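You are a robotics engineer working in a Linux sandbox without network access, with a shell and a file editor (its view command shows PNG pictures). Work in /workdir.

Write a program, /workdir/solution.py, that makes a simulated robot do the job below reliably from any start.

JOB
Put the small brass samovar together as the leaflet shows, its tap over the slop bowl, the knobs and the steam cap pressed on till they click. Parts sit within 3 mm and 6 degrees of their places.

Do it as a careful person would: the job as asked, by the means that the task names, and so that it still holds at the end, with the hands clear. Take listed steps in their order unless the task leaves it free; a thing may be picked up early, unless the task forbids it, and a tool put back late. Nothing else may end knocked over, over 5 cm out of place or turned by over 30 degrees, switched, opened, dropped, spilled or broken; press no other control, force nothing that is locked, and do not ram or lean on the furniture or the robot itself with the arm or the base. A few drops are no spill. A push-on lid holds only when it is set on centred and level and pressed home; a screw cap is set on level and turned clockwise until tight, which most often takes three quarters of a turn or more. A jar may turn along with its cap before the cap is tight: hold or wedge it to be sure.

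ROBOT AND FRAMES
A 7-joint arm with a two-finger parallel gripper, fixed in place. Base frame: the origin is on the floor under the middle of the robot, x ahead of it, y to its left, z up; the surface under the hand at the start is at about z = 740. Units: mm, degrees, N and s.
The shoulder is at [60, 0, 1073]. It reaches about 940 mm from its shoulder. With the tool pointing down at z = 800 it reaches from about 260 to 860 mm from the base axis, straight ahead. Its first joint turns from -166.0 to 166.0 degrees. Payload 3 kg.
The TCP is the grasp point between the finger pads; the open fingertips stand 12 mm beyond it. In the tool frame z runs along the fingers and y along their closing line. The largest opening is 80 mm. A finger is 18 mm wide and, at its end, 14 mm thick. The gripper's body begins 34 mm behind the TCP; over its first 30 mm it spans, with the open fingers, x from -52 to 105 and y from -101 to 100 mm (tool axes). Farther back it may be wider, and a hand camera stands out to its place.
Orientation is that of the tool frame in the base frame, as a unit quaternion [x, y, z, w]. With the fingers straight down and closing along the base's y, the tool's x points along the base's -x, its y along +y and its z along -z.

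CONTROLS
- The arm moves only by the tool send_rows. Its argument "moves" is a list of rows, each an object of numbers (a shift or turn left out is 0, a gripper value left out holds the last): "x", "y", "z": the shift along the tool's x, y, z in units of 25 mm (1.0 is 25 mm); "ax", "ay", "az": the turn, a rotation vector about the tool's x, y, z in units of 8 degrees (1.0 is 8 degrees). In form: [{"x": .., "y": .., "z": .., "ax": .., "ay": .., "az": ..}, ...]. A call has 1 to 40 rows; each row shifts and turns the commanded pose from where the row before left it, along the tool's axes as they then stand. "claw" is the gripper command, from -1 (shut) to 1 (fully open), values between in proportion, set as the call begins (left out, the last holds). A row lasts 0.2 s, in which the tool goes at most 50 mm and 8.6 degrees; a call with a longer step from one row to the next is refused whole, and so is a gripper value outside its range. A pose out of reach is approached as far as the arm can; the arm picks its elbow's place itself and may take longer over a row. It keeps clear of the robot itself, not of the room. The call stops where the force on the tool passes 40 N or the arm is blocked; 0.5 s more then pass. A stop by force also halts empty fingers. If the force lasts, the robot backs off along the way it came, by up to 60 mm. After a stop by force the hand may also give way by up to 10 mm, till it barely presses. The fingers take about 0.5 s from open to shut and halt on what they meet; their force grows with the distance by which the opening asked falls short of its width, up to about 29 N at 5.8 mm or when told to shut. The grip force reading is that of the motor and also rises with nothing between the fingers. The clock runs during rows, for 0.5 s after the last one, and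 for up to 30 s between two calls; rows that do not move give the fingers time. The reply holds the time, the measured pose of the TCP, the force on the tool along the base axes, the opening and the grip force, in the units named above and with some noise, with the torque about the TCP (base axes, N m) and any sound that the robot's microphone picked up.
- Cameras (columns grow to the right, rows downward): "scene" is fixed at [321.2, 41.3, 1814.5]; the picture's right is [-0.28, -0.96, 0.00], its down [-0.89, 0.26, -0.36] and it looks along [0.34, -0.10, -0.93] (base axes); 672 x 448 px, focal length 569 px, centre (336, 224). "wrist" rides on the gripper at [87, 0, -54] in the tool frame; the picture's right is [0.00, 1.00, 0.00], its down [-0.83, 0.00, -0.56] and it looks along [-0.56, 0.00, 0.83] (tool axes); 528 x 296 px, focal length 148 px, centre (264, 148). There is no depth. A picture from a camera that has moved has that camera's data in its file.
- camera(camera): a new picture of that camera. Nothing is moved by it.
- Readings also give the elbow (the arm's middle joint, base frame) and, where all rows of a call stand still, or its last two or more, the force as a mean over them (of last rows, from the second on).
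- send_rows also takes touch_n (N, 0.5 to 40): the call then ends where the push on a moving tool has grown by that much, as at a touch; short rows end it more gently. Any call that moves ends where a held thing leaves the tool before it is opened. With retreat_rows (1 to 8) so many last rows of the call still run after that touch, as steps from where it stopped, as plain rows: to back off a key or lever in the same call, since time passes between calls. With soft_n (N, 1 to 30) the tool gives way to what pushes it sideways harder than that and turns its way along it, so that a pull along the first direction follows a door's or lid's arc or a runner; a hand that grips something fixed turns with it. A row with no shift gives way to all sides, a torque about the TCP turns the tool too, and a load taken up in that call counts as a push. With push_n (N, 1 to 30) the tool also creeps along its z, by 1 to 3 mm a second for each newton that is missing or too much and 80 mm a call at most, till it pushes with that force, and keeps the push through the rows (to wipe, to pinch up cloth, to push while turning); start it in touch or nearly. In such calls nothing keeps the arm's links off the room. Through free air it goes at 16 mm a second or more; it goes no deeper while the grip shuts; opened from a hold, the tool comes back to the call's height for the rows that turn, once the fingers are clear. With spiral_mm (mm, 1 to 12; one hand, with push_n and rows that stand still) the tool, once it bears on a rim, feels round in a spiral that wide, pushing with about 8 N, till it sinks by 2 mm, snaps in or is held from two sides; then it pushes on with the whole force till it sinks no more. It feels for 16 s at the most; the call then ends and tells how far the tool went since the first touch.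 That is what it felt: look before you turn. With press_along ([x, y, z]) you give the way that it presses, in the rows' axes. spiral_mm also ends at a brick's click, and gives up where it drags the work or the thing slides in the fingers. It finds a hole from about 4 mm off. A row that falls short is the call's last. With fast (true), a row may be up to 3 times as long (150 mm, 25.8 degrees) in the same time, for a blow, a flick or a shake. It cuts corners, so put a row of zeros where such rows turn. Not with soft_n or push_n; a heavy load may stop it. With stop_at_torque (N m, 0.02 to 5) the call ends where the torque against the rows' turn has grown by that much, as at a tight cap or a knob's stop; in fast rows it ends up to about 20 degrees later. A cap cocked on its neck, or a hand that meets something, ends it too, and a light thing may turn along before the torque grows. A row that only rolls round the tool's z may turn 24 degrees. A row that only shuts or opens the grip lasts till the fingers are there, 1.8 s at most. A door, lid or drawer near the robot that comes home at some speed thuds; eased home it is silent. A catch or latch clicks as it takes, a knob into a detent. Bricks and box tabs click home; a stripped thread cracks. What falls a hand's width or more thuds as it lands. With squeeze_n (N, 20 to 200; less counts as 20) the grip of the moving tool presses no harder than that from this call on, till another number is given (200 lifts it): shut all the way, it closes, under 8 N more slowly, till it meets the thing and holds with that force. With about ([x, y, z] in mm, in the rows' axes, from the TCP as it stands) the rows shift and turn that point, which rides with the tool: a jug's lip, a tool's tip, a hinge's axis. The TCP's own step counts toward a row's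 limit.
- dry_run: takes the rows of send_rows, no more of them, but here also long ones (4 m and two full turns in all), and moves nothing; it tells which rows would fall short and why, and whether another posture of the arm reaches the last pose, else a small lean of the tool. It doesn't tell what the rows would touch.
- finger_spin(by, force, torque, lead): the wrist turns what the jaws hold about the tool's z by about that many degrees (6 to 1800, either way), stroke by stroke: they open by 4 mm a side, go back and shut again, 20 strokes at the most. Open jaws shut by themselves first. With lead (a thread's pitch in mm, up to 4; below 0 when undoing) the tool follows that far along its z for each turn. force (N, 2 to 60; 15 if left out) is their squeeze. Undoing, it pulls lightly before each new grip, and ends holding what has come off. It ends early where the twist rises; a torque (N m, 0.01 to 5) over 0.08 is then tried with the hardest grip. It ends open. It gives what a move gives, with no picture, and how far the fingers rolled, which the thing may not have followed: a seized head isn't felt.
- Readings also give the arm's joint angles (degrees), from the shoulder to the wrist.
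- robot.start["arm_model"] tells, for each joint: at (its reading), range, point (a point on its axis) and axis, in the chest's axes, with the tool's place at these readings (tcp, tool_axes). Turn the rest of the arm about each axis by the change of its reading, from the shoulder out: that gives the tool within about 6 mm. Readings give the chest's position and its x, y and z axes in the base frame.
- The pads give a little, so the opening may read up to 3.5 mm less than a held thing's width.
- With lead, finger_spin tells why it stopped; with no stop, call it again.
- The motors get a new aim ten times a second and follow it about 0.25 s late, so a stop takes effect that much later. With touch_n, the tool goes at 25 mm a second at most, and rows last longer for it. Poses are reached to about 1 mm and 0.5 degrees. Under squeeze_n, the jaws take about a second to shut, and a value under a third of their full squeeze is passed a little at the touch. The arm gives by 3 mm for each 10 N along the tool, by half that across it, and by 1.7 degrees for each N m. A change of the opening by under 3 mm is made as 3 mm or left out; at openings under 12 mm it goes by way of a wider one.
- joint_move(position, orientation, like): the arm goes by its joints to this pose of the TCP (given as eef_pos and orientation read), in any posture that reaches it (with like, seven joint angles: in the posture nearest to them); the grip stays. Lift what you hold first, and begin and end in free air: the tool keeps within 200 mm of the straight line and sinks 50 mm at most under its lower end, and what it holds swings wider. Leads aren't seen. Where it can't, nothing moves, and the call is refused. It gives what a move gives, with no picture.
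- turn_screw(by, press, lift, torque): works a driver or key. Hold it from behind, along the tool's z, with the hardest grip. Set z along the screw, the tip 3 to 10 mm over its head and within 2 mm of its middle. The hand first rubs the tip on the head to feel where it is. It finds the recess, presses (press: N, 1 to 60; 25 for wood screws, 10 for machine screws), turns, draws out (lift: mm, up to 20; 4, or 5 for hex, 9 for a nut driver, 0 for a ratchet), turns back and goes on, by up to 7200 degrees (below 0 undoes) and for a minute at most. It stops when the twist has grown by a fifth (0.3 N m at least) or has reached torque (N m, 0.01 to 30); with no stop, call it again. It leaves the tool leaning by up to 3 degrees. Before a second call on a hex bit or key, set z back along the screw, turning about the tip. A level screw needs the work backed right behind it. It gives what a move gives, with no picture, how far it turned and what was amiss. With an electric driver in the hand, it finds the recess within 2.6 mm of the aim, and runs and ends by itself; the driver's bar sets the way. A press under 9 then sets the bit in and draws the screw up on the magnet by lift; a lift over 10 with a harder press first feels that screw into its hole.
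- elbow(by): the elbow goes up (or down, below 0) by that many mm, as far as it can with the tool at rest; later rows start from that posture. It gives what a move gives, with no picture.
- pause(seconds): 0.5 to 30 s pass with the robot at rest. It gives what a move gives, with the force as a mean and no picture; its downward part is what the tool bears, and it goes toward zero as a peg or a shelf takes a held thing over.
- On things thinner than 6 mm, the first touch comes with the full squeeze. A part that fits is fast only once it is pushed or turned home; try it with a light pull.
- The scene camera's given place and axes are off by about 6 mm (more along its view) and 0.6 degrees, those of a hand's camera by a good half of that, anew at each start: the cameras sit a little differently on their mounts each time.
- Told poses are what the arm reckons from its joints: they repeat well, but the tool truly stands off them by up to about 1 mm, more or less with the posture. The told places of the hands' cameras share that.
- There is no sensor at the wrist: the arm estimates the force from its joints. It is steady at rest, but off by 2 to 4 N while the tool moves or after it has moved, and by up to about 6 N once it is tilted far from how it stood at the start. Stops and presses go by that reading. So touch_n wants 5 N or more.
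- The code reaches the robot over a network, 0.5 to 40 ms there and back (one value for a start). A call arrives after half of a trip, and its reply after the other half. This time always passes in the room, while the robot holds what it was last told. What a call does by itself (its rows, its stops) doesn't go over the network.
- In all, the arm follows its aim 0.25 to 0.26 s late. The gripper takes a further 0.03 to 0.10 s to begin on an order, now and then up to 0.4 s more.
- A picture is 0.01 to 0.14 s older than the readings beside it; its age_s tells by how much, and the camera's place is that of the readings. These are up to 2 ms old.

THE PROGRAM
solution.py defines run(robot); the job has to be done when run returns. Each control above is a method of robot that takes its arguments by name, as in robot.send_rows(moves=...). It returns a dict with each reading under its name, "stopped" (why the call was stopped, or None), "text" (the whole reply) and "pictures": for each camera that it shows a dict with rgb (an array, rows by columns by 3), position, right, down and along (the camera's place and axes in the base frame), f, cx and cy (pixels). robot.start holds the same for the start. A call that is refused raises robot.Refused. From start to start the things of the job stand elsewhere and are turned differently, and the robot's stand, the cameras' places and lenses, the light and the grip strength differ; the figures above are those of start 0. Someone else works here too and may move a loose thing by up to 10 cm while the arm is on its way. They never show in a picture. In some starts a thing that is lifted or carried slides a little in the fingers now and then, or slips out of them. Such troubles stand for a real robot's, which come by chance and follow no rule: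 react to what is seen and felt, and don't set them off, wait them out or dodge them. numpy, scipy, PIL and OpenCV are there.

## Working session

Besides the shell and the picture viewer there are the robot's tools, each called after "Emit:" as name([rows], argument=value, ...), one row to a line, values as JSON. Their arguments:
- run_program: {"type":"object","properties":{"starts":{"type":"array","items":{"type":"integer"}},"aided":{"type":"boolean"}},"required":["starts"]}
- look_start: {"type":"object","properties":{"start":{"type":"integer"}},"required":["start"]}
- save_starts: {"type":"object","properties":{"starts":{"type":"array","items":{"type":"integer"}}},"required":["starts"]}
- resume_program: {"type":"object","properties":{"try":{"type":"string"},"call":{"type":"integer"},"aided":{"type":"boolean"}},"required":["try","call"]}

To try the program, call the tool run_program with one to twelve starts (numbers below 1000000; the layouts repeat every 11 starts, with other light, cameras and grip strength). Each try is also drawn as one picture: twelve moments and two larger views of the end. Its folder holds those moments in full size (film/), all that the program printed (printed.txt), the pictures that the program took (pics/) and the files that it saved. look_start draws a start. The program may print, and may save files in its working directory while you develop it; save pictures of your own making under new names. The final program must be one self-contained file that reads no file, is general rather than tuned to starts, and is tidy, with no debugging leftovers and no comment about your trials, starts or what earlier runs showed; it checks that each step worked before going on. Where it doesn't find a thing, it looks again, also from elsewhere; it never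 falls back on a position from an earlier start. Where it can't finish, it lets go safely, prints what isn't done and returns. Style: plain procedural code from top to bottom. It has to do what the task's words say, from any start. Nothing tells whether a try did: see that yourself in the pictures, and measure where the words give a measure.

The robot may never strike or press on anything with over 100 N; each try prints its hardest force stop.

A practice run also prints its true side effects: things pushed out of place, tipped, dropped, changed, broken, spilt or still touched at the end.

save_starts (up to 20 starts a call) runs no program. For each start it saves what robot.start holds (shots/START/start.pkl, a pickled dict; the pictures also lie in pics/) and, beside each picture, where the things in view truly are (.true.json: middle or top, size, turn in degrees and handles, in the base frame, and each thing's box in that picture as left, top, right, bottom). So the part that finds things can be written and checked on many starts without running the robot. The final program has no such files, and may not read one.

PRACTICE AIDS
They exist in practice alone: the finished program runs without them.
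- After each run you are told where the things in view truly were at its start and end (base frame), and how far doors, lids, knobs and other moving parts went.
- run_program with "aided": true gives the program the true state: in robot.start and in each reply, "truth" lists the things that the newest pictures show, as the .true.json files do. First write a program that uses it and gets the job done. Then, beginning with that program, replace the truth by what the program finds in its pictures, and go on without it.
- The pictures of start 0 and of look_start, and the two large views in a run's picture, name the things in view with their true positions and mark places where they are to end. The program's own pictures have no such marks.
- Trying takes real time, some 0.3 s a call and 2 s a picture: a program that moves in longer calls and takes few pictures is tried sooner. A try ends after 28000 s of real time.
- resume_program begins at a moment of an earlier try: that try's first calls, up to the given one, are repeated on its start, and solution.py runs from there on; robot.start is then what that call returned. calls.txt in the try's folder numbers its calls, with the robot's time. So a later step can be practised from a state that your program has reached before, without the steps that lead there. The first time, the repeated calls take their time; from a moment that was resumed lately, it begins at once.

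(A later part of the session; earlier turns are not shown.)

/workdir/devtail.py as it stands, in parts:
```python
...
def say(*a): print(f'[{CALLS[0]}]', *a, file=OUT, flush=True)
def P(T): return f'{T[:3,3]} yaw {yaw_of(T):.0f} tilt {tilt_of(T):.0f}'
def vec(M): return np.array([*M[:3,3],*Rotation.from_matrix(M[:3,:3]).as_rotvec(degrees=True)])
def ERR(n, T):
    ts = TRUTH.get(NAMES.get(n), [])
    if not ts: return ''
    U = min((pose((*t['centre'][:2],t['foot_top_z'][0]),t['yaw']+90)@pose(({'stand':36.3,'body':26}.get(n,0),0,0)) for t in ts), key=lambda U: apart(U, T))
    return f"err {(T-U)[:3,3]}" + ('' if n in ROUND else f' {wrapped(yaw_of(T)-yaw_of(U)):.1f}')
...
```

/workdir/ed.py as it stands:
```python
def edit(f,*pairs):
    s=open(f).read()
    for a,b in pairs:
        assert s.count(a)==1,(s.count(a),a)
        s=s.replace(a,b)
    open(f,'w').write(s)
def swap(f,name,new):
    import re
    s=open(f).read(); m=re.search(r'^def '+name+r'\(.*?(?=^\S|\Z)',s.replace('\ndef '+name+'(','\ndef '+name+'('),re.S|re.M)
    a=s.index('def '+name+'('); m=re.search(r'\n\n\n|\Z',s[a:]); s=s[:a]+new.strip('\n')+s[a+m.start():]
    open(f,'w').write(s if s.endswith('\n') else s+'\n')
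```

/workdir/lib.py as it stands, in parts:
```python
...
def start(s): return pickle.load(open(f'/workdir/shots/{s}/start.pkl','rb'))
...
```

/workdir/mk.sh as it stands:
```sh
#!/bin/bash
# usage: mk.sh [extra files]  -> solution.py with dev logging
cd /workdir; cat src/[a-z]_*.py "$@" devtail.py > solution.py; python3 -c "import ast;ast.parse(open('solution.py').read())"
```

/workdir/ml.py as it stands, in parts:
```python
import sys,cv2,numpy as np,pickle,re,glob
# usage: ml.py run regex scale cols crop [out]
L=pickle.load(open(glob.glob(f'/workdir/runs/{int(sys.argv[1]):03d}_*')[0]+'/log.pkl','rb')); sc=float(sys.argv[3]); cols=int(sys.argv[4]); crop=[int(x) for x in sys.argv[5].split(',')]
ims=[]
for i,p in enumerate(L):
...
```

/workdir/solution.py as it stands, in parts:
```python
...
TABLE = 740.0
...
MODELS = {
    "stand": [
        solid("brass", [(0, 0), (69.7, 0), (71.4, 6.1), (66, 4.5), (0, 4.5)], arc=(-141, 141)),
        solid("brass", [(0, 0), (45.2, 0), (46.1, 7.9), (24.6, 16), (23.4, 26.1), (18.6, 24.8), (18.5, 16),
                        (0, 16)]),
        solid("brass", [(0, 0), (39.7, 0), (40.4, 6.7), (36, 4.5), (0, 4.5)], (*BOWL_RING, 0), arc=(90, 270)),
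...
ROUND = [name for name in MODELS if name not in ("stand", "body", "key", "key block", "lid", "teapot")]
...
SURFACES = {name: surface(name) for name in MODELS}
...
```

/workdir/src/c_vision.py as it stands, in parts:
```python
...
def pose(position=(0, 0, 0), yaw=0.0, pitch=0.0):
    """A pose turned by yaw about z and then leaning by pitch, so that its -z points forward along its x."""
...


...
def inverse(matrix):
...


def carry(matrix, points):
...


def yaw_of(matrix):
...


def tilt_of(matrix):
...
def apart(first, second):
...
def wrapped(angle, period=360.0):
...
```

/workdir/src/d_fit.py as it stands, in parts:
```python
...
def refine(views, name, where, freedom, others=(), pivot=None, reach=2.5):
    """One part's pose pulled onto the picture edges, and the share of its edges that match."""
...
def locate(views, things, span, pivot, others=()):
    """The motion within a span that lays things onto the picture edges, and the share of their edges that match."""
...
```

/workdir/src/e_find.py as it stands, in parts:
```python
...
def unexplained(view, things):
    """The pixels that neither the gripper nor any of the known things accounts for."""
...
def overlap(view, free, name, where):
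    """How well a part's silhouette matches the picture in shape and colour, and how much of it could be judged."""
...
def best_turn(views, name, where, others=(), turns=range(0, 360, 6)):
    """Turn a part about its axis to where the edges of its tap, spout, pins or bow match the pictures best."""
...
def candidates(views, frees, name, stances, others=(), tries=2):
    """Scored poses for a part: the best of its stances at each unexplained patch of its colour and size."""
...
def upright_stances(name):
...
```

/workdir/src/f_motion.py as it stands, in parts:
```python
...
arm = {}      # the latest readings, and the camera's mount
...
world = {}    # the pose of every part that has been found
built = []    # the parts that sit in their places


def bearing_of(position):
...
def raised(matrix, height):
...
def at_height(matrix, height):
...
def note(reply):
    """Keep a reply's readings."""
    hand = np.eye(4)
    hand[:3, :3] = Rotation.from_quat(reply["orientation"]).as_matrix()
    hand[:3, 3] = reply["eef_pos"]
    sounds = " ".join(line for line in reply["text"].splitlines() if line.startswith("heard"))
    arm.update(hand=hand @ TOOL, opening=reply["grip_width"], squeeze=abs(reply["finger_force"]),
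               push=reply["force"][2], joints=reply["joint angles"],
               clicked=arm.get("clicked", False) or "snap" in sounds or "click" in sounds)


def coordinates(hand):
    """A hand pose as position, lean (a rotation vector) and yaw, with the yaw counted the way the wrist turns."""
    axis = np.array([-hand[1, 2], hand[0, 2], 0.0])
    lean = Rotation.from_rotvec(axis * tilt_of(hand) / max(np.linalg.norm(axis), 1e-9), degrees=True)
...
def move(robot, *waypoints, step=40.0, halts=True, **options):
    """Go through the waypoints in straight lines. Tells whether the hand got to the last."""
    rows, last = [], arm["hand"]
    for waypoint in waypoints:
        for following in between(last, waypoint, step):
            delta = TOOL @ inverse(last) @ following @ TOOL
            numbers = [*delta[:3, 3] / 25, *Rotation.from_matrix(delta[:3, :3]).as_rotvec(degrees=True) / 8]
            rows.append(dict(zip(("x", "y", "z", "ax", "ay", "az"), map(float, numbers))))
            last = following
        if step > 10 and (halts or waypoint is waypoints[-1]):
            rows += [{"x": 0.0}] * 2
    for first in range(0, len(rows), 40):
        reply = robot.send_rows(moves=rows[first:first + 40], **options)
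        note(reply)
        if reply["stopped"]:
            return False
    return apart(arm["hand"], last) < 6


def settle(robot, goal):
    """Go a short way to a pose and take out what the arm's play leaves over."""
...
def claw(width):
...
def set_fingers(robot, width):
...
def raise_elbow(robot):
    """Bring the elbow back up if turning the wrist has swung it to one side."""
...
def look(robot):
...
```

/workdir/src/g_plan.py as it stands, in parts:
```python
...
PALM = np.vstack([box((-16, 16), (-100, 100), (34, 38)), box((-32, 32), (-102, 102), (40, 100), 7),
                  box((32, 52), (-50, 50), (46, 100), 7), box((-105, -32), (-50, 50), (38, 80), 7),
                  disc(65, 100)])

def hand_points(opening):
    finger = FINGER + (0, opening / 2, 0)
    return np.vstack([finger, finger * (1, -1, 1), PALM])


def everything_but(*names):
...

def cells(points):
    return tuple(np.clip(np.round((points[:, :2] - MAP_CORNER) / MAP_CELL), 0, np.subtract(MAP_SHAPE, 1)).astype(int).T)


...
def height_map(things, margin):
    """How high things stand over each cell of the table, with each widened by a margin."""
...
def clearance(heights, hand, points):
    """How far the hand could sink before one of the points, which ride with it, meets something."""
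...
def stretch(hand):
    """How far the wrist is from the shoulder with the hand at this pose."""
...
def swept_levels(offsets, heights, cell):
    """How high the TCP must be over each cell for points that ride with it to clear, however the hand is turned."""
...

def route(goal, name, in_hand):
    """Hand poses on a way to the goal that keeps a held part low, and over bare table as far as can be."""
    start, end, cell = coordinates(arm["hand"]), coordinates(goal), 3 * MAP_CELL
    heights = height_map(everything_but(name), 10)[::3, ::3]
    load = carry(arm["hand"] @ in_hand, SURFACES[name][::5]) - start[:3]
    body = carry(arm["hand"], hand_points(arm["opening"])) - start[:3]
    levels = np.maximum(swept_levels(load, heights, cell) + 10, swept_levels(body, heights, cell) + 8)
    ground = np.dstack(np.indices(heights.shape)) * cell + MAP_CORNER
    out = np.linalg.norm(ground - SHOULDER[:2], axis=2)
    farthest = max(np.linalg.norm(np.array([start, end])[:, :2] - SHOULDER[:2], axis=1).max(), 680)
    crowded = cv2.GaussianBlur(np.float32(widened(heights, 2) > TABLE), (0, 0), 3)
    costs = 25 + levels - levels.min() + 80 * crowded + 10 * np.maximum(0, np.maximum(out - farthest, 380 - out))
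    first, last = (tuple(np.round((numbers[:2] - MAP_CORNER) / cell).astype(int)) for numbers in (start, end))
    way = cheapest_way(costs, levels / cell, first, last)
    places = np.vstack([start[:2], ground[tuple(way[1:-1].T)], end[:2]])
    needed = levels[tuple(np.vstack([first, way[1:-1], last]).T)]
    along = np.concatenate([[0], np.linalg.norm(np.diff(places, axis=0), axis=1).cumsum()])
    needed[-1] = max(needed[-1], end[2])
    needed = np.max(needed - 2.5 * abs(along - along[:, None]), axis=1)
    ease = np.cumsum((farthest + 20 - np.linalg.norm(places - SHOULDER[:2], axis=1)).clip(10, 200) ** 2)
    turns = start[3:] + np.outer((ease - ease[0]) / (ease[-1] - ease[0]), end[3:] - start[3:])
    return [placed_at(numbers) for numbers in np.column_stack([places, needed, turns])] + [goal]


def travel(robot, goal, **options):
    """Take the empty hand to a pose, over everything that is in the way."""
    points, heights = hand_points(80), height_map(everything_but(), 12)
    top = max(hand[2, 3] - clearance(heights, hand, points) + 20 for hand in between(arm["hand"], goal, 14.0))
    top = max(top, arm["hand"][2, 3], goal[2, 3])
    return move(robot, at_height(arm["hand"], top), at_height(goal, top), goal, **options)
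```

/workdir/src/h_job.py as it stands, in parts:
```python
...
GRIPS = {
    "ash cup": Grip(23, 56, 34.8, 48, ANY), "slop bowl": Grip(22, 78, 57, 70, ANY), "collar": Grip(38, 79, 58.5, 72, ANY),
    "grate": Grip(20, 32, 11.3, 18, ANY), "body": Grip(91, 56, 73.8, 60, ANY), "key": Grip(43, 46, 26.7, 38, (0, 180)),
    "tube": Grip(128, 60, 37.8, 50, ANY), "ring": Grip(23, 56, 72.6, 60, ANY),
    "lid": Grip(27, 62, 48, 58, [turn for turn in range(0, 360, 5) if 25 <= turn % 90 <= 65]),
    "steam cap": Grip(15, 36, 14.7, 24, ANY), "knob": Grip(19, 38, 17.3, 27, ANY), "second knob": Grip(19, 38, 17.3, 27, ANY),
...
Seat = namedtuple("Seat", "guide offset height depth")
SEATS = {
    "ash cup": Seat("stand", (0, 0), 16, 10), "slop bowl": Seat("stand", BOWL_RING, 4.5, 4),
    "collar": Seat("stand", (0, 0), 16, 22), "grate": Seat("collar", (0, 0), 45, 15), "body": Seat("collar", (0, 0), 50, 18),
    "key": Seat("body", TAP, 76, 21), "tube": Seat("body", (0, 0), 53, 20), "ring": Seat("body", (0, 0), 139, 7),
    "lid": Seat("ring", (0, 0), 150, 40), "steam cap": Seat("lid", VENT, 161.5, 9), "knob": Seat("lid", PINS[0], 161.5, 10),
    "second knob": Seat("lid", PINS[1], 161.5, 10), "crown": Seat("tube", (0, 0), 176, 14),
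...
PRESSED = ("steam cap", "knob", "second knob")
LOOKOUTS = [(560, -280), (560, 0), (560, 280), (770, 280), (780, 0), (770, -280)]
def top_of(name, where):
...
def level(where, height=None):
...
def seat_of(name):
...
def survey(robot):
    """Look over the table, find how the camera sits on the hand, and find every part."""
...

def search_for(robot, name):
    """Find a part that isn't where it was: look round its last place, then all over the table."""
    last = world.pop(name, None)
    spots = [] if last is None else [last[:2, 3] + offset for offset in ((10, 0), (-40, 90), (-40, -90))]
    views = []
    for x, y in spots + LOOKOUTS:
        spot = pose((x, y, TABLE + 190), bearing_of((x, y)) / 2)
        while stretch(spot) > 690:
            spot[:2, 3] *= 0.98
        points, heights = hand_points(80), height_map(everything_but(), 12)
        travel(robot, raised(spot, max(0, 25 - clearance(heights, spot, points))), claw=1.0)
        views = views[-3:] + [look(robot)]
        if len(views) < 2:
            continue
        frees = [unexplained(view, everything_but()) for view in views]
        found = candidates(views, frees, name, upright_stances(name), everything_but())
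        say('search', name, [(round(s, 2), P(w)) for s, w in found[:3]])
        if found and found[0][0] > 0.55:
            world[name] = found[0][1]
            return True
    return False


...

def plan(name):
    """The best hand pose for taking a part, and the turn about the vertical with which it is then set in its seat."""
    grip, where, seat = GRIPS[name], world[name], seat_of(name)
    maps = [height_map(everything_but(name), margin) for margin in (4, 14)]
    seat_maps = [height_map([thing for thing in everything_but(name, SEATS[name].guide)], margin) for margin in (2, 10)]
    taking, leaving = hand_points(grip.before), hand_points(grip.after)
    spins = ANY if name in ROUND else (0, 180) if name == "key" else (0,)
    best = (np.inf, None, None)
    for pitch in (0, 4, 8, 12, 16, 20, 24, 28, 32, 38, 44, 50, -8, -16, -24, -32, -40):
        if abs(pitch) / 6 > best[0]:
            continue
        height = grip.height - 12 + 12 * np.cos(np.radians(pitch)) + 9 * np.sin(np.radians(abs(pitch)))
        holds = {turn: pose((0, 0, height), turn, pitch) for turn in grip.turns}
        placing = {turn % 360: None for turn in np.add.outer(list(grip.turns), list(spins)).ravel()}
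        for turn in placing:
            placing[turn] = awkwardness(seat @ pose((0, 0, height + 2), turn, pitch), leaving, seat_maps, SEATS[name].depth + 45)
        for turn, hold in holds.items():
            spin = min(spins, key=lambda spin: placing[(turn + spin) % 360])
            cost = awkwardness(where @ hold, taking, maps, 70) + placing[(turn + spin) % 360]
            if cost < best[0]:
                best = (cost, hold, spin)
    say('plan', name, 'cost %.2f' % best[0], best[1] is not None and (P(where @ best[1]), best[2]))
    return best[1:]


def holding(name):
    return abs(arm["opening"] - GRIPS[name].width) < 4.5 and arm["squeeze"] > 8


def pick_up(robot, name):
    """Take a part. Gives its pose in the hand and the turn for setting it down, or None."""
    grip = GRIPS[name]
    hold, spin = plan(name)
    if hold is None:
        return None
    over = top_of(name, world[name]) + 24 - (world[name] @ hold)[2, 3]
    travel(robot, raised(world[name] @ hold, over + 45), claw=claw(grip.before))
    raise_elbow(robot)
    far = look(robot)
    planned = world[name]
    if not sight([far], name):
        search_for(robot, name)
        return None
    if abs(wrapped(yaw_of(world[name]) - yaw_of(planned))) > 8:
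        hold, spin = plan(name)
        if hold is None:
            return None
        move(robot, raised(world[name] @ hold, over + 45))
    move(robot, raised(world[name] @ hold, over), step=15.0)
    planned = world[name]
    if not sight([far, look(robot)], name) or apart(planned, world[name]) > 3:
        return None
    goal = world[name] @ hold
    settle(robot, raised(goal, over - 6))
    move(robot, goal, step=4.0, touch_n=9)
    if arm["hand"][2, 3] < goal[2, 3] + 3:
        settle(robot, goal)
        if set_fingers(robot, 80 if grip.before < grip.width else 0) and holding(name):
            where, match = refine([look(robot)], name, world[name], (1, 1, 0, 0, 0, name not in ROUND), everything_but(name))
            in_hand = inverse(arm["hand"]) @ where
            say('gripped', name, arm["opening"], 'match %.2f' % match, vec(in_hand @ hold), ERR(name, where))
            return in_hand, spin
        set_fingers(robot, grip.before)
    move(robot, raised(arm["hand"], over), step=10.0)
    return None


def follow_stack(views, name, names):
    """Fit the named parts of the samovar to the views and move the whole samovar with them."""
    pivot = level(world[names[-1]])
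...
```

```bash
cd /workdir; cp -r src src_v1; python3 - <<'E'
from ed import *
edit('src/f_motion.py',
('''built = []    # the parts that sit in their places
''','''held = {}     # the part in the fingers, with its pose in the hand and the opening that holds it
built = []    # the parts that sit in their places
'''),
(''' squeeze=abs(reply["finger_force"]),
               push=reply["force"][2], joints=reply["joint angles"],
               clicked=arm.get("clicked", False) or "snap" in sounds or "click" in sounds)
''',''' push=reply["force"][2], joints=reply["joint angles"],
               clicked=arm.get("clicked", False) or "snap" in sounds or "click" in sounds)
    if held:
        world[held["name"]] = arm["hand"] @ held["pose"]
        if abs(arm["opening"] - held["width"]) > 4.5 or "left the tool" in reply["text"]:
            held.clear()
'''),
('"""Keep a reply\'s readings."""','"""Keep a reply\'s readings, and follow the held part, or mark that it is gone."""'),
('''    for first in range(0, len(rows), 40):
        reply = robot.send_rows(moves=rows[first:first + 40], **options)
        note(reply)
        if reply["stopped"]:
            return False
''','''    loaded = bool(held)
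    for first in range(0, len(rows), 40):
        reply = robot.send_rows(moves=rows[first:first + 40], **options)
        note(reply)
        if reply["stopped"] or loaded != bool(held):
            return False
'''))
edit('src/g_plan.py',
('''    return np.vstack([finger, finger * (1, -1, 1), PALM])
''','''    load = [carry(held["pose"], SURFACES[held["name"]][::5])] if held else []
    return np.vstack([finger, finger * (1, -1, 1), PALM, *load])
'''),
('''def hand_points(opening):
''','''def hand_points(opening):
    """Points on the gripper and on what it holds, in the hand's frame."""
'''),
('''def cells(points):''','''def obstacles():
    return everything_but(held.get("name"))


def cells(points):'''),
("def route(goal, name, in_hand):","def route(goal):"),
("height_map(everything_but(name), 10)[::3, ::3]","height_map(obstacles(), 10)[::3, ::3]"),
('''    load = carry(arm["hand"] @ in_hand, SURFACES[name][::5]) - start[:3]
    body = carry(arm["hand"], hand_points(arm["opening"])) - start[:3]
    levels = np.maximum(swept_levels(load, heights, cell) + 10, swept_levels(body, heights, cell) + 8)
''','''    levels = swept_levels(carry(arm["hand"], hand_points(arm["opening"])) - start[:3], heights, cell) + 10
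'''),
('''"""Take the empty hand to a pose, over everything that is in the way."""''','''"""Take the hand to a pose, over everything that is in the way."""'''),
("hand_points(80), height_map(everything_but(), 12)","hand_points(80), height_map(obstacles(), 12)"))
s=open('src/h_job.py').read()
head=s[:s.index('def search_for')]
open('src/h_job.py','w').write(head+'''
def look_from(robot, x, y):
    """A picture from well above a spot on the table."""
    spot = pose((x, y, TABLE + 190), bearing_of((x, y)) / 2)
    while stretch(spot) > 690:
        spot[:2, 3] *= 0.98
    travel(robot, raised(spot, max(0, 25 - clearance(height_map(obstacles(), 12), spot, hand_points(80)))))
    return look(robot)


def search_for(robot, name):
    """Find a part that isn't where it was: look round its last place, then all over the table."""
    last = world.pop(name, None)
    spots = [] if last is None else [last[:2, 3] + offset for offset in ((10, 0), (-40, 90), (-40, -90))]
    views = []
    for x, y in spots + LOOKOUTS:
        views = views[-3:] + [look_from(robot, x, y)]
        if len(views) < 2:
            continue
        frees = [unexplained(view, everything_but()) for view in views]
        found = candidates(views, frees, name, upright_stances(name), everything_but())
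        say('search', name, [(round(s, 2), P(w)) for s, w in found[:3]])
        if found and found[0][0] > 0.6:
            world[name] = found[0][1]
            return True
    return False


def fit_standing(views, name, where, span):
    """A part's pose and match, taking it to stand as it is thought to unless the pictures clearly say otherwise."""
    others, pivot = everything_but(name), pose(carry(where, SURFACES[name].mean(axis=0)))
    turning = 4 * (name not in ROUND or tilt_of(where) > 10)
    motion, match = locate(views, [(name, where)], (span, span, 0, 0, 0, turning), pivot, others)
    where = motion @ where
    loose, better = refine(views, name, where, (2, 2, 2, 4, 4, turning), others, motion @ pivot, reach=4)
    say('  fit', name, 'match %.2f' % match, 'loose %.2f' % better, vec(inverse(where) @ loose))
    if better > match + 0.05 and (abs(loose - where)[2, 3] > 2.5 or tilt_of(inverse(where) @ loose) > 4):
        return loose, better
    return where, match


def sight(views, name):
    """Fit a loose part to close views. Tells whether it is there."""
    others, where = everything_but(name), world[name]
    if name not in ROUND and len(views) == 1 and tilt_of(where) < 10:
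        where = locate(views, [(name, where)], (6, 6, 0, 0, 0, 0), level(where), others)[0] @ where
        where = best_turn(views, name, where, others, range(0, 180 if name == "key" else 360, 4))
    where, match = fit_standing(views, name, where, 6 if len(views) == 1 else 2)
    shape = overlap(views[-1], views[-1]["clear"], name, where)[0]
    say('sight', name, P(where), 'match %.2f shape %.2f' % (match, shape), ERR(name, where))
    if match < 0.2 or shape < 0.4:
        return False
    world[name] = where
    return True


'''+s[s.index('def plan('):s.index('def holding')]+'''def pick_up(robot, name):
    """Take a part. Gives the turn for setting it in its seat; whether it was taken shows in held."""
    grip = GRIPS[name]
    hold, spin = plan(name)
    if hold is None:
        return None
    over = top_of(name, world[name]) + 24 - (world[name] @ hold)[2, 3]
    travel(robot, raised(world[name] @ hold, over + 45), claw=claw(grip.before))
    raise_elbow(robot)
    far = look(robot)
    planned = world[name]
    if not sight([far], name):
        search_for(robot, name)
        return None
    if abs(wrapped(yaw_of(world[name]) - yaw_of(planned))) > 8:
        hold, spin = plan(name)
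        if hold is None:
            return None
        move(robot, raised(world[name] @ hold, over + 45))
    move(robot, raised(world[name] @ hold, over), step=15.0)
    planned = world[name]
    if not sight([far, look(robot)], name) or apart(planned, world[name]) > 3:
        return None
    goal = world[name] @ hold
    move(robot, raised(goal, over - 6), step=6.0)
    move(robot, goal, step=4.0, touch_n=9)
    if arm["hand"][2, 3] < goal[2, 3] + 3:
        settle(robot, goal)
        if set_fingers(robot, 80 if grip.before < grip.width else 0) and abs(arm["opening"] - grip.width) < 3.5:
            where, match = refine([look(robot)], name, world[name], (1, 1, 0, 0, 0, name not in ROUND), everything_but(name))
            held.update(name=name, pose=inverse(arm["hand"]) @ where, width=arm["opening"])
            say('gripped', name, arm["opening"], 'match %.2f' % match, vec(held["pose"] @ hold), ERR(name, where))
            move(robot, raised(arm["hand"], 25 if name == "key" else 8), step=6.0)
            return spin
        set_fingers(robot, grip.before)
    move(robot, raised(arm["hand"], over), step=10.0)
    return None


def check_hold(view):
    """See how the held part lies in the fingers now. Tells whether it was seen there."""
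    name, hand = held["name"], arm["hand"]
    motion, match = locate([view], [(name, world[name])], (4, 0, 9, 0, 10, 0), level(hand), obstacles())
    slid = inverse(hand) @ motion @ hand
    say('held', name, vec(slid), 'match %.2f' % match)
    if match < 0.2:
        return False
    if np.linalg.norm(slid[:3, 3]) > 2.2 or tilt_of(slid) > 4.5:
        say('SLID')
        held["pose"] = slid @ held["pose"]
    else:
        held["pose"] = pose(slid[:3, 3] / 2) @ held["pose"]
    world[name] = hand @ held["pose"]
    return True


def check_samovar(view, guide):
    """See where the samovar stands now, and the part of it that guides the next. Tells whether they were seen."""
    names = ["stand", "body"] if "body" in built else ["stand"]
    pivot = world["stand"]
    motion, match = locate([view], [(name, world[name]) for name in names], (4, 4, 0, 0, 0, 2.5), pivot, everything_but(*names))
    say('stack', vec(inverse(pivot) @ motion @ pivot)[[0, 1, 5]], 'match %.2f' % match)
    if match > 0.22 and (guide == "stand" or apart(motion @ pivot, pivot) > 2):
        for name in ("stand", *built):
            world[name] = motion @ world[name]
    if guide == "stand":
        return match > 0.25
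    where = world[guide]
    motion, close = locate([view], [(guide, where)], (2, 2, 0, 0, 0, 2 * (guide not in ROUND)), level(where), everything_but(guide))
    say('guide', guide, vec(inverse(where) @ motion @ where)[[0, 1, 5]], 'match %.2f' % close, ERR(guide, motion @ where))
    if close > 0.2:
        world[guide] = motion @ where
    return max(match, close) > 0.22


def find_samovar(robot):
    """Find the stand after it has been moved, and take the parts on it to have gone along."""
    before = {name: world.pop(name) for name in built}
    last = world["stand"]
    found = search_for(robot, "stand")
    motion = world.setdefault("stand", last) @ inverse(last)
    world.update({name: motion @ where for name, where in before.items()})
    return found


def press(robot, goal):
    """Press straight down, a little harder each time, till the part clicks."""
    for _ in range(14):
        if arm["clicked"] or arm["push"] > 30 or arm["hand"][2, 3] < goal[2, 3] - 3:
            break
        move(robot, at_height(goal, arm["hand"][2, 3] - 1.6), step=2.0)
    say('pressed', arm["clicked"], arm["push"], (arm["hand"] - goal)[:3, 3])
    move(robot, at_height(goal, arm["hand"][2, 3] + 0.3 * max(arm["push"], 0)), step=3.0)


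def lower(robot, name, entry):
    """Lower the held part into its seat at the entry pose, easing it towards the stand's axis once it is in."""
    depth, goal = SEATS[name].depth, entry @ inverse(held["pose"])
    move(robot, raised(goal, depth + 6), step=6.0)
    settle(robot, raised(goal, depth + 2))
    if name in PRESSED:
        move(robot, raised(goal, 3), step=2.0, touch_n=8)
        if held and (arm["clicked"] or arm["hand"][2, 3] < goal[2, 3] + depth - 3):
            press(robot, goal)
            return True
        return False
    off_axis = (world["stand"] - entry)[:2, 3] * (SEATS[name].offset == (0, 0) and depth > 8)
    centred = pose((*off_axis * min(1, 0.9 / max(np.linalg.norm(off_axis), 0.1)), -0.5)) @ goal
    move(robot, raised(goal, max(depth - 5, 0)), centred, step=2.5, touch_n=8)
    return arm["hand"][2, 3] < goal[2, 3] + 2.5


def sits_well(name, where):
    off = inverse(seat_of(name)) @ where
    return np.hypot(*off[:2, 3]) < 3 and abs(off[2, 3]) < 2.8 and tilt_of(off) < 5


def set_in(robot, name, spin):
    """Carry the held part to its seat and set it in, a little to each side if it lands on the rim."""
    seat = SEATS[name]
    for dx, dy in ((0, 0), (0, 0), (1.3, 0), (-1.3, 0), (0, 1.3), (0, -1.3), (1.6, 1.6), (-1.6, 1.6), (-1.6, -1.6), (1.6, -1.6)):
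        hover = raised(seat_of(name) @ pose(yaw=spin) @ inverse(held["pose"]), seat.depth + 14)
        if np.linalg.norm((hover - arm["hand"])[:2, 3]) > 12:
            move(robot, *route(hover), step=20.0, halts=False)
            raise_elbow(robot)
        else:
            move(robot, at_height(arm["hand"], hover[2, 3]), hover, step=6.0)
        if not held:
            return False
        view = look(robot)
        if apart(arm["hand"], hover) > 6 or not check_hold(view):
            continue
        if not check_samovar(view, seat.guide):
            find_samovar(robot)
        elif lower(robot, name, pose((dx, dy, 0)) @ seat_of(name) @ pose(yaw=spin)):
            say('lowered', (dx, dy), vec(inverse(seat_of(name)) @ world[name])[:3], arm["push"])
            if not held or name in PRESSED or not check_hold(look(robot)) or sits_well(name, world[name]):
                return True
        else:
            say('SHORT', (dx, dy), vec(inverse(seat_of(name)) @ world[name])[:3], arm["push"])
        if not held:
            return False
    return False


def let_go(robot, name, opening):
    held.clear()
    set_fingers(robot, opening)
    move(robot, at_height(arm["hand"], max(top_of(name, world[name]) + 22, arm["hand"][2, 3] + 10)), step=6.0)


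def put_in_place(robot, name, spin):
    """Set the held part in its seat, let go and look at it. Tells whether it sits there as it should."""
    arm["clicked"] = False
    if not set_in(robot, name, spin):
        say('DROPPED' if not held else 'WOULD NOT GO IN', name, P(world[name]))
        held.clear()
        set_fingers(robot, 80)
        search_for(robot, name)
        return False
    let_go(robot, name, GRIPS[name].after)
    where = level(world[name], seat_of(name)[2, 3])
    if name in PRESSED and not arm["clicked"]:
        set_fingers(robot, 0)
        on_top = pose((*where[:2, 3], top_of(name, where) + 12), yaw_of(arm["hand"]))
        settle(robot, raised(on_top, 8))
        move(robot, on_top, step=2.0, touch_n=8)
        press(robot, on_top)
    move(robot, at_height(arm["hand"], top_of(name, where) + 45), step=12.0, claw=claw(50 if name in PRESSED else 80))
    world[name], match = fit_standing([look(robot)], name, where, 2)
    say('placed', name, vec(inverse(seat_of(name)) @ world[name])[:3], 'match %.2f' % match, ERR(name, world[name]))
    return match > 0.18 and sits_well(name, world[name]) and (arm["clicked"] or name not in PRESSED)


def run(robot):
    arm["mount"] = np.eye(4)
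    note(robot.start)
    survey(robot)
    say('survey', vec(arm["mount"]), [name for name in MODELS if name not in world])
    for name in SEATS:
        for attempt in range(4):
            if name not in world and not search_for(robot, name):
                break
            spin = pick_up(robot, name)
            if held and put_in_place(robot, name, spin):
                built.append(name)
                break
        if name not in built:
            print("Not done:", ", ".join(part for part in SEATS if part not in built))
            break
    travel(robot, pose((450, 0, TABLE + 330)), claw=1.0)
''')
edit('src/h_job.py',('BOWL_RING, 4.5, 4)','BOWL_RING, 4, 4)'),('"lid": Seat("ring"','"lid": Seat("tube"'),('everything_but(name, SEATS[name].guide)], margin)','everything_but(name, SEATS[name].guide)], margin)'))
E
./mk.sh
```

```text
(no output)
```

Emit:
run_program(starts=[4], aided=true)

```text
start 4: the program ran to its end; ended at 554 s after 401 calls; force stops 0; side effects: none; picture: runs/019_start4/film.png
truly, at the start (base frame, mm): samovar stand middle [713.0, 12.0, 753.0], turned -90.0 degrees; slop bowl middle [534.0, 45.0, 753.0], turned -121.0 degrees; ash cup middle [550.0, 252.0, 751.0], turned -117.0 degrees; draught collar middle [465.0, 249.0, 762.0], turned -129.0 degrees; fire grate middle [574.0, 439.0, 751.0], turned -67.0 degrees; samovar body middle [753.0, 223.0, 788.0], turned -85.0 degrees; fire tube middle [844.0, 363.0, 808.0], turned -93.0 degrees; tap key middle [534.0, -88.0, 772.0], turned -118.0 degrees; rim ring middle [840.0, -166.0, 748.0], turned -87.0 degrees; brass lid middle [834.0, -345.0, 753.0], turned -88.0 degrees; samovar crown middle [630.0, -126.0, 760.0], turned -60.0 degrees; flowered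 teapot middle [705.0, -258.0, 768.0], turned -87.0 degrees; leaf sieve middle [674.0, -432.0, 760.0], turned -105.0 degrees; china lid middle [532.0, -388.0, 754.0], turned -84.0 degrees; lid knob middle [628.0, -224.0, 751.0], turned -82.0 degrees; lid knob middle [484.0, -168.0, 751.0], turned -109.0 degrees
truly, at the end (base frame, mm): samovar stand middle [713.0, 12.0, 753.0], turned -90.0 degrees; slop bowl middle [644.0, 12.0, 757.0], turned -120.0 degrees; draught collar middle [749.0, 12.0, 778.0], turned -159.0 degrees; samovar body middle [723.0, 13.0, 838.0], turned -90.0 degrees; fire tube middle [751.0, 13.0, 862.0], turned -121.0 degrees; tap key middle [664.0, 14.0, 842.0], turned -93.0 degrees; rim ring middle [749.0, 14.0, 887.0], turned -71.0 degrees; brass lid middle [753.0, 13.0, 906.0], turned -91.0 degrees; samovar crown middle [630.0, -126.0, 760.0], turned -60.0 degrees; flowered teapot middle [705.0, -258.0, 768.0], turned -87.0 degrees; leaf sieve middle [674.0, -432.0, 760.0], turned -105.0 degrees; china lid middle [532.0, -388.0, 754.0], turned -84.0 degrees; lid knob middle [628.0, -224.0, 751.0], turned -82.0 degrees; lid knob middle [484.0, -168.0, 751.0], turned -109.0 degrees; steam cap middle [793.0, 13.0, 917.0], turned -57.0 degrees; key block middle [534.0, -88.0, 753.0], turned -118.0 degrees
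Not done: steam cap, knob, second knob, crown, teapot, sieve, china lid
```

```bash
cd /workdir; cat > tr.sh <<'E'
#!/bin/bash
# tr.sh RUNGLOB [from-regex] [to-regex] : the program's own lines
awk -v a="${2:-.}" -v b="${3:-ZZZZ}" '$0~a{f=1} f&&/^\[/{print} f&&$0~b{exit}' runs/$1*/trace.txt | sed -E 's/ +/ /g; s/\[ /[/g; s/np.float64//g' | cut -c1-${W:-170}
E
cat > tc.sh <<'E'
#!/bin/bash
# tc.sh RUNGLOB first last : all lines of these calls
awk -v a=$2 -v b=$3 '{n=$1; gsub(/[][]/,"",n)} n+0>=a&&n+0<=b' runs/$1*/trace.txt | sed -E 's/ q \[[^]]*\]//; s/ +/ /g; s/put_in_place\///; s/ send_//' | cut -c1-${W:-190}
E
chmod +x tr.sh tc.sh; ./tr.sh 019 | grep -vE "sight|gripped|  ?fit " | head -120
```

```text
[12] survey [1.5 -1.8 3. 0.5 -0. 0. ] []
[12] plan ash cup cost 0.00 ('[551. 252.4 763. ] yaw 30 tilt 0', 330)
[25] held ash cup [0.1 -0. -0.3 0. -0.4 0. ] match 0.63
[25] stack [-0.7 0.3 0.5] match 0.45
[28] lowered (0, 0) [0.6 -0.3 0. ] -1.8
[29] held ash cup [-0.3 0. 0.1 -0. 0.3 -0. ] match 0.55
[33] placed ash cup [0.1 0.4 0. ] match 0.40 err [0.3 0.9 0. ]
[33] plan slop bowl cost 0.00 ('[535. 45.8 762. ] yaw -0 tilt 0', 0)
[45] held slop bowl [-0.3 -0. -0.3 -0. -0. 0. ] match 0.53
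[45] stack [0. 0.2 0. ] match 0.38
[49] lowered (0, 0) [-0. 0.5 -0.1] -0.5
[50] held slop bowl [0.8 -0. -0.4 -0. 0.3 -0. ] match 0.56
[54] placed slop bowl [-0.7 0.2 0. ] match 0.40 err [0.4 0.5 0. ]
[54] plan collar cost 0.00 ('[464.5 250.1 778. ] yaw 30 tilt 0', 330)
[69] held collar [-0.7 -0. 1. -0. 0. 0. ] match 0.36
[69] stack [-0.1 -0.3 -0.1] match 0.50
[72] lowered (0, 0) [0.1 -0.1 0.6] -1.3
[73] held collar [-0.2 -0. 0.2 0. -0.5 -0. ] match 0.46
[77] placed collar [0.7 -0.1 0. ] match 0.39 err [-0.2 0.3 0. ]
[77] plan grate cost 0.00 ('[574.5 439.2 760. ] yaw 45 tilt 0', 315)
[92] held grate [-0.3 0. 0.3 0. -2.1 0. ] match 0.38
[92] stack [0.1 0. 0. ] match 0.54
[92] guide collar [-0.1 -0. 0. ] match 0.37 err [-0.3 0.3 0. ]
[96] lowered (0, 0) [0. 0. 0.1] -1.2
[97] held grate [0.9 0. 0. -0. -10. 0. ] match 0.34
[97] SLID
[99] held grate [-1.1 0. 0.5 0. 7.2 -0. ] match 0.38
[99] SLID
[99] stack [-0.3 0. -0.1] match 0.53
[99] guide collar [-0.2 -0.1 0. ] match 0.39 err [-0.5 0.3 0. ]
[103] lowered (0, 0) [0.1 -0. 1. ] 1.4
[104] held grate [-0.7 -0. 0.7 0. -2.6 -0. ] match 0.31
[108] placed grate [0.3 -0.4 0. ] match 0.38 err [0.7 -0. 0. ]
[108] plan body cost 0.01 ('[779.2 225. 831. ] yaw 5 tilt 0', 0)
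[121] held body [-0.7 -0. 0.2 0. 0.1 0. ] match 0.32
[121] stack [-0.5 -0.2 -0. ] match 0.44
[121] guide collar [-2.4 1.2 0. ] match 0.24 err [-1. 2.5 0. ]
[124] lowered (0, 0) [0.3 -0.6 0. ] -5.3
[125] held body [-0.2 -0. 0.1 0. 1.1 0. ] match 0.30
[129] placed body [0.4 -0.7 0. ] match 0.42 err [-0.6 0.9 0. ] -0.2
[129] plan key cost 0.37 ('[535.6 -87.8 789. ] yaw 60 tilt 0', 0)
[131] plan key cost 0.01 ('[534.1 -87.7 789. ] yaw -24 tilt 0', 180)
[142] held key [-0.1 -0. 0. 0. -0.4 -0. ] match 0.35
[142] stack [-0.4 0.2 0.3] match 0.39
[142] guide body [-0.1 0.2 0.4] match 0.35 err [-0.7 1.1 0. ] 0.2
[146] lowered (0, 0) [-0.4 0.3 0. ] -2.3
[147] held key [-1.4 0. 0.8 -0. -2.3 0. ] match 0.33
[151] placed key [0.1 0.1 0. ] match 0.41 err [0.4 -0.1 0. ] -177.6
[151] plan tube cost 4.58 ('[843.9 363.7 870.6] yaw 30 tilt 24', 330)
[165] held tube [1.5 0. -0.3 -0. 1.4 -0. ] match 0.49
[165] stack [0.2 -0.3 -0.4] match 0.43
[165] guide body [0.4 -0.3 -0.4] match 0.43 err [-0.3 0.8 0. ] -0.2
[169] lowered (0, 0) [-0.1 -0.4 0.3] -3.3
[170] held tube [0. -0. -0.1 -0. 1.2 -0. ] match 0.51
[174] placed tube [0.5 -0. 0. ] match 0.46 err [2.2 0.7 0. ]
[174] plan ring cost 1.63 ('[840.4 -165.3 764.1] yaw -15 tilt 8', 15)
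[187] held ring [-0.1 -0. 0.8 -0. -0. -0. ] match 0.39
[187] stack [-0.6 -0.1 0.2] match 0.41
[187] guide body [-0.8 -0.1 0.2] match 0.40 err [-1.1 0.6 -0. ] -0.0
[191] lowered (0, 0) [0. -0.4 0.6] -2.7
[192] held ring [0.1 0. -0.4 0. 0.9 0. ] match 0.36
[196] placed ring [-0. -0.8 0. ] match 0.36 err [-0.1 -0.2 0. ]
[196] plan lid cost 7.13 ('[834.8 -345.1 769.4] yaw -28 tilt 20', 0)
[210] held lid [-0.4 -0. 0.3 0. 0.2 0. ] match 0.40
[210] stack [-0.1 0.2 -0.6] match 0.41
[210] guide tube [-0.4 -0.8 0. ] match 0.52 err [1.5 0.3 0. ]
[213] lowered (0, 0) [0.5 0.1 -0.1] -4.0
[214] held lid [-0.2 -0. -0. -0. 0.2 -0. ] match 0.32
[218] placed lid [0.4 -0.2 0. ] match 0.39 err [-0.1 0. 0. ] -1.2
[218] plan steam cap cost 0.02 ('[590.8 -319.5 755. ] yaw -15 tilt 0', 15)
[231] held steam cap [1.9 0. -1.6 0. 0.9 0. ] match 0.52
[231] SLID
[231] stack [0.4 0. -0.4] match 0.55
[231] guide lid [-0.1 0.4 0.5] match 0.31 err [-0.2 0.4 0. ] -0.7
[246] pressed True 17.7 [0.8 0.3 -2. ]
[247] lowered (0, 0) [-0.2 0. -1.8] 8.5
[251] placed steam cap [-3.1 -0.1 0. ] match 0.39 
[251] plan steam cap cost 2.50 ('[786.4 13.5 916.5] yaw 0 tilt 0', 15)
[264] held steam cap [4.2 0. -3.3 -0. -9.5 -0. ] match 0.23
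[264] SLID
[264] stack [0.2 0.1 -0.5] match 0.27
[264] guide lid [-2. -0.1 -0. ] match 0.10 err [-2.2 0.3 -20. ] 0.3
[277] pressed False 7.9 [-0. -0.2 -4.1]
[278] lowered (0, 0) [-0.1 -0.2 -4.1] 4.4
[298] pressed False 26.3 [0.4 -0.1 -2. ]
[301] placed steam cap [-2.2 0.9 0. ] match 0.17 
[301] plan steam cap cost 2.50 ('[787.3 14.5 916.5] yaw 0 tilt 0', 15)
[314] held steam cap [-4.1 -0. 0.4 0. -6.5 -0. ] match 0.32
[314] SLID
[314] stack [0.2 -0. -0.6] match 0.42
[314] guide lid [2.5 1.9 2.1] match 0.15 err [0.3 0.4 -7. ] 5.4
[318] SHORT (0, 0) [0.2 -0.2 8.3] -1.7
[320] held steam cap [-1.6 -0. 0.4 -0. 2.6 0. ] match 0.28
[320] stack [0.2 -0.1 -0.4] match 0.45
[320] guide lid [1.9 0.4 -1.3] match 0.13 err [-3.3 -1.1 -10. ] 3.0
[324] SHORT (0, 0) [1.1 -0.5 9.4] -3.3
[326] held steam cap [0.3 0. -0.6 -0. 2.3 0. ] match 0.20
[326] stack [0. -0.3 -0.5] match 0.44
[326] guide lid [1.8 0. 0.4] match 0.13 err [-3.4 -1.5 -9. ] 3.8
[330] SHORT (1.3, 0) [1.6 -0.5 8.6] -3.4
[332] held steam cap [-0.5 -0. 0.9 -0. 4.3 0. ] match 0.28
[332] stack [0.1 -0.2 -0.4] match 0.40
[332] guide lid [2. 0.3 -0.9] match 0.10 err [-4.2 -1.3 -13. ] 2.4
[336] SHORT (-1.3, 0) [-0.7 -0.2 8.5] -1.8
[338] held steam cap [-0.6 0. -0.1 -0. 2.3 0. ] match 0.27
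[338] stack [0.1 -0.1 -0.4] match 0.43
[338] guide lid [2.2 -1.9 0.3] match 0.12 err [-3. -3.4 -12. ] 2.7
[341] SHORT (0, 1.3) [0.3 1.3 9.2] -2.9
[343] held steam cap [-0.1 0. -0.1 -0. 0. 0. ] match 0.29
[343] stack [0.3 -0.3 -0.6] match 0.43
[343] guide lid [0.1 1. -0.3] match 0.10 err [-6.1 0.4 -9. ] 2.0
[346] SHORT (0, -1.3) [0.9 -1.5 8.9] -2.9
[348] held steam cap [-0.8 -0. 2. 0. -0.5 -0. ] match 0.30
[348] stack [0.1 0.1 -0.5] match 0.41
[348] guide lid [0.7 -1.1 0.1] match 0.08 err [-4.5 -1.7 -15. ] 2.5
[352] SHORT (1.6, 1.6) [2.2 1.7 9.2] -1.9
[354] held steam cap [-0.3 -0. 0.2 -0. 0.3 0. ] match 0.28
[354] stack [0.3 -0.2 -0.4] match 0.39
[354] guide lid [1.1 1.2 -0.8] match 0.08 err [-5.2 -0.3 -16. ] 1.5
[358] SHORT (-1.6, 1.6) [-1.3 1.3 9.4] -2.4
```

```bash
cd /workdir; ./tc.sh 019 219 258; grep -n "picture" runs/019_start4/trace.txt | sed -n '58,68p' | tr -s ' ' | tr '\n' ';'; python3 ml.py 19 '^(6[1-6]):' 3 3 164,40,364,200
```

```text
 [219] pick_up/travel {'claw': -0.1} t 347.3 [592.3, -320.2, 826.8] F [-0.1, 0.7, -2.3] w 35.7 0.0 
 [220] picture 62 pick_up
[220] fit steam cap match 0.41 loose 0.52 [ 0.3 -0.3 -0.1 -1.2 -2.9 0. ]
[220] sight steam cap [ 588.9 -317.9 740. ] yaw -0 tilt 0 match 0.41 shape 0.88 
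 [221] pick_up t 349.2 [588.6, -317.3, 781.1] F [-0.9, 2.0, -1.8] w 35.7 0.0 
 [222] picture 63 pick_up
[222] fit steam cap match 0.39 loose 0.49 [ 0.3 -0.1 0.1 -0.3 -4. 0. ]
[222] sight steam cap [ 589.2 -318.3 740.1] yaw -0 tilt 4 match 0.49 shape 0.91 
 [223] pick_up t 350.3 [587.8, -318.4, 775.4] F [0.6, 0.7, -2.2] w 35.7 0.1 
 [224] pick_up {'touch_n': 9} t 352.0 [589.2, -317.9, 754.9] F [0.4, -0.3, -1.1] w 35.7 0.1 
 [225] pick_up/settle t 352.7 [587.4, -318.5, 754.9] F [0.7, 0.0, -1.0] w 35.7 0.0 
 [226] pick_up/settle t 353.6 [588.7, -317.9, 755.0] F [1.9, 1.2, -1.3] w 35.7 0.0 
 [227] pick_up/set_fingers {'claw': -1.0} t 354.9 [588.6, -318.0, 755.0] F [1.7, 1.0, -1.4] w 15.0 29.7 
 [228] picture 64 pick_up
[228] gripped steam cap 15.0 match 0.46 [ 0.5 0. 0.1 0.1 -0.2 0.1] 
 [229] pick_up t 356.0 [588.4, -318.2, 762.4] F [1.2, 0.8, -2.6] w 15.0 30.3 
 [230] set_in t 364.2 [790.0, 11.9, 939.5] F [0.9, 0.7, -3.0] w 15.0 30.5 
 [231] picture 65 set_in
[231] held steam cap [ 1.9 0. -1.6 0. 0.9 0. ] match 0.52
[231] SLID
[231] stack [ 0.4 0. -0.4] match 0.55
[231] guide lid [-0.1 0.4 0.5] match 0.31 err [-0.2 0.4 0. ] -0.7
 [232] set_in/lower t 365.5 [787.1, 13.7, 932.7] F [0.7, 0.3, -1.5] w 15.0 29.9 
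 [233] set_in/lower/settle t 366.2 [786.9, 14.1, 929.5] F [-0.5, 1.3, -2.9] w 15.0 30.4 
 [234] set_in/lower/settle t 366.9 [787.2, 13.7, 928.8] F [1.0, 2.4, -4.2] w 15.0 29.8 
 [235] set_in/lower {'touch_n': 8} t 368.3 [788.2, 13.9, 922.6] F [1.3, 2.6, -1.2] w 15.0 30.6 
 [236] set_in/lower/press t 369.0 [786.6, 13.0, 918.4] F [3.1, 0.3, -2.7] w 15.0 29.9 
 [237] set_in/lower/press t 369.7 [787.1, 14.2, 917.7] F [3.0, -0.1, -3.3] w 15.0 29.7 
 [238] set_in/lower/press t 370.5 [786.9, 14.0, 917.7] F [3.2, 1.8, -0.6] w 15.0 29.8 
 [239] set_in/lower/press t 371.2 [787.2, 13.6, 917.3] F [0.8, 2.6, 3.3] w 15.0 29.5 
 [240] set_in/lower/press t 371.9 [787.3, 13.4, 917.2] F [0.6, 2.8, 5.2] w 15.0 30.0 
 [241] set_in/lower/press t 372.7 [787.7, 13.4, 917.0] F [-0.7, 3.6, 7.8] w 15.0 29.8 
 [242] set_in/lower/press t 373.4 [787.6, 13.4, 917.0] F [-0.5, 3.6, 9.1] w 15.0 30.0 
 [243] set_in/lower/press t 374.1 [787.2, 13.4, 916.9] F [2.5, 2.1, 11.8] w 15.0 30.1 
 [244] set_in/lower/press t 374.9 [787.4, 13.5, 916.8] F [0.9, 1.0, 13.9] w 15.0 30.1 
 [245] set_in/lower/press t 375.6 [787.2, 13.3, 916.5] F [0.7, 1.3, 15.8] w 15.0 29.9 
 [246] set_in/lower/press t 376.3 [787.9, 13.9, 916.0] F [0.2, 0.2, 17.7] w 15.0 29.9 ['heard: snap']
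[246] pressed True 17.7 [ 0.8 0.3 -2. ]
 [247] set_in/lower/press t 377.3 [786.9, 13.7, 916.2] F [6.3, 1.1, 8.5] w 15.0 29.6 
[247] lowered (0, 0) [-0.2 0. -1.8] 8.5
 [248] let_go/set_fingers {'claw': -0.4} t 379.0 [787.0, 13.5, 916.3] F [0.1, 1.6, -2.4] w 24.0 0.0 
 [249] let_go t 380.3 [784.8, 13.7, 931.2] F [1.5, 0.8, -2.0] w 24.0 0.0 
 [250] put_in_place {'claw': 0.25} t 381.9 [785.3, 13.7, 963.3] F [0.5, 1.0, -1.6] w 50.1 0.1 
 [251] picture 66 put_in_place
[251] fit steam cap match 0.39 loose 0.47 [-0.3 0.2 -0.3 1.1 0.7 0. ]
[251] placed steam cap [-3.1 -0.1 0. ] match 0.39 
[251] plan steam cap cost 2.50 ('[786.4 13.5 916.5] yaw 0 tilt 0', 15)
 [252] pick_up/travel {'claw': -0.1} t 384.5 [786.0, 13.5, 987.2] F [1.0, 1.5, -3.5] w 36.0 0.1 
 [253] picture 67 pick_up
[253] fit steam cap match 0.33 loose 0.42 [ 0.8 -0.2 0.6 -0.8 -1.9 0. ]
[253] sight steam cap [786.6 13.4 901.5] yaw 15 tilt 0 match 0.33 shape 0.55 
 [254] pick_up t 386.1 [786.6, 13.5, 942.6] F [-0.8, 0.3, -2.9] w 36.0 0.1 
 [255] picture 68 pick_up
[255] fit steam cap match 0.30 loose 0.32 [ 0.5 -0. -0.2 0.2 -1.8 0. ]
[255] sight steam cap [787.4 13.4 901.5] yaw 15 tilt 0 match 0.30 shape 0.55 
 [256] pick_up t 387.2 [787.6, 13.2, 936.8] F [1.5, 0.6, -1.7] w 36.0 0.0 
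 [257] pick_up {'touch_n': 9} t 389.0 [787.2, 13.3, 916.6] F [0.6, 1.2, -3.7] w 36.0 0.0 
 [258] pick_up/settle t 389.7 [787.7, 13.5, 916.9] F [1.7, 0.6, -2.1] w 36.0 0.0 
313: [200] picture 57 pick_up;321: [206] picture 58 pick_up;326: [210] picture 59 put_in_place/set_in;334: [214] picture 60 put_in_place/set_in;339: [218] picture 61 put_in_place;344: [220] picture 62 pick_up;348: [222] picture 63 pick_up;356: [228] picture 64 pick_up;360: [231] picture 65 put_in_place/set_in;386: [251] picture 66 put_in_place;391: [253] picture 67 pick_up;
```

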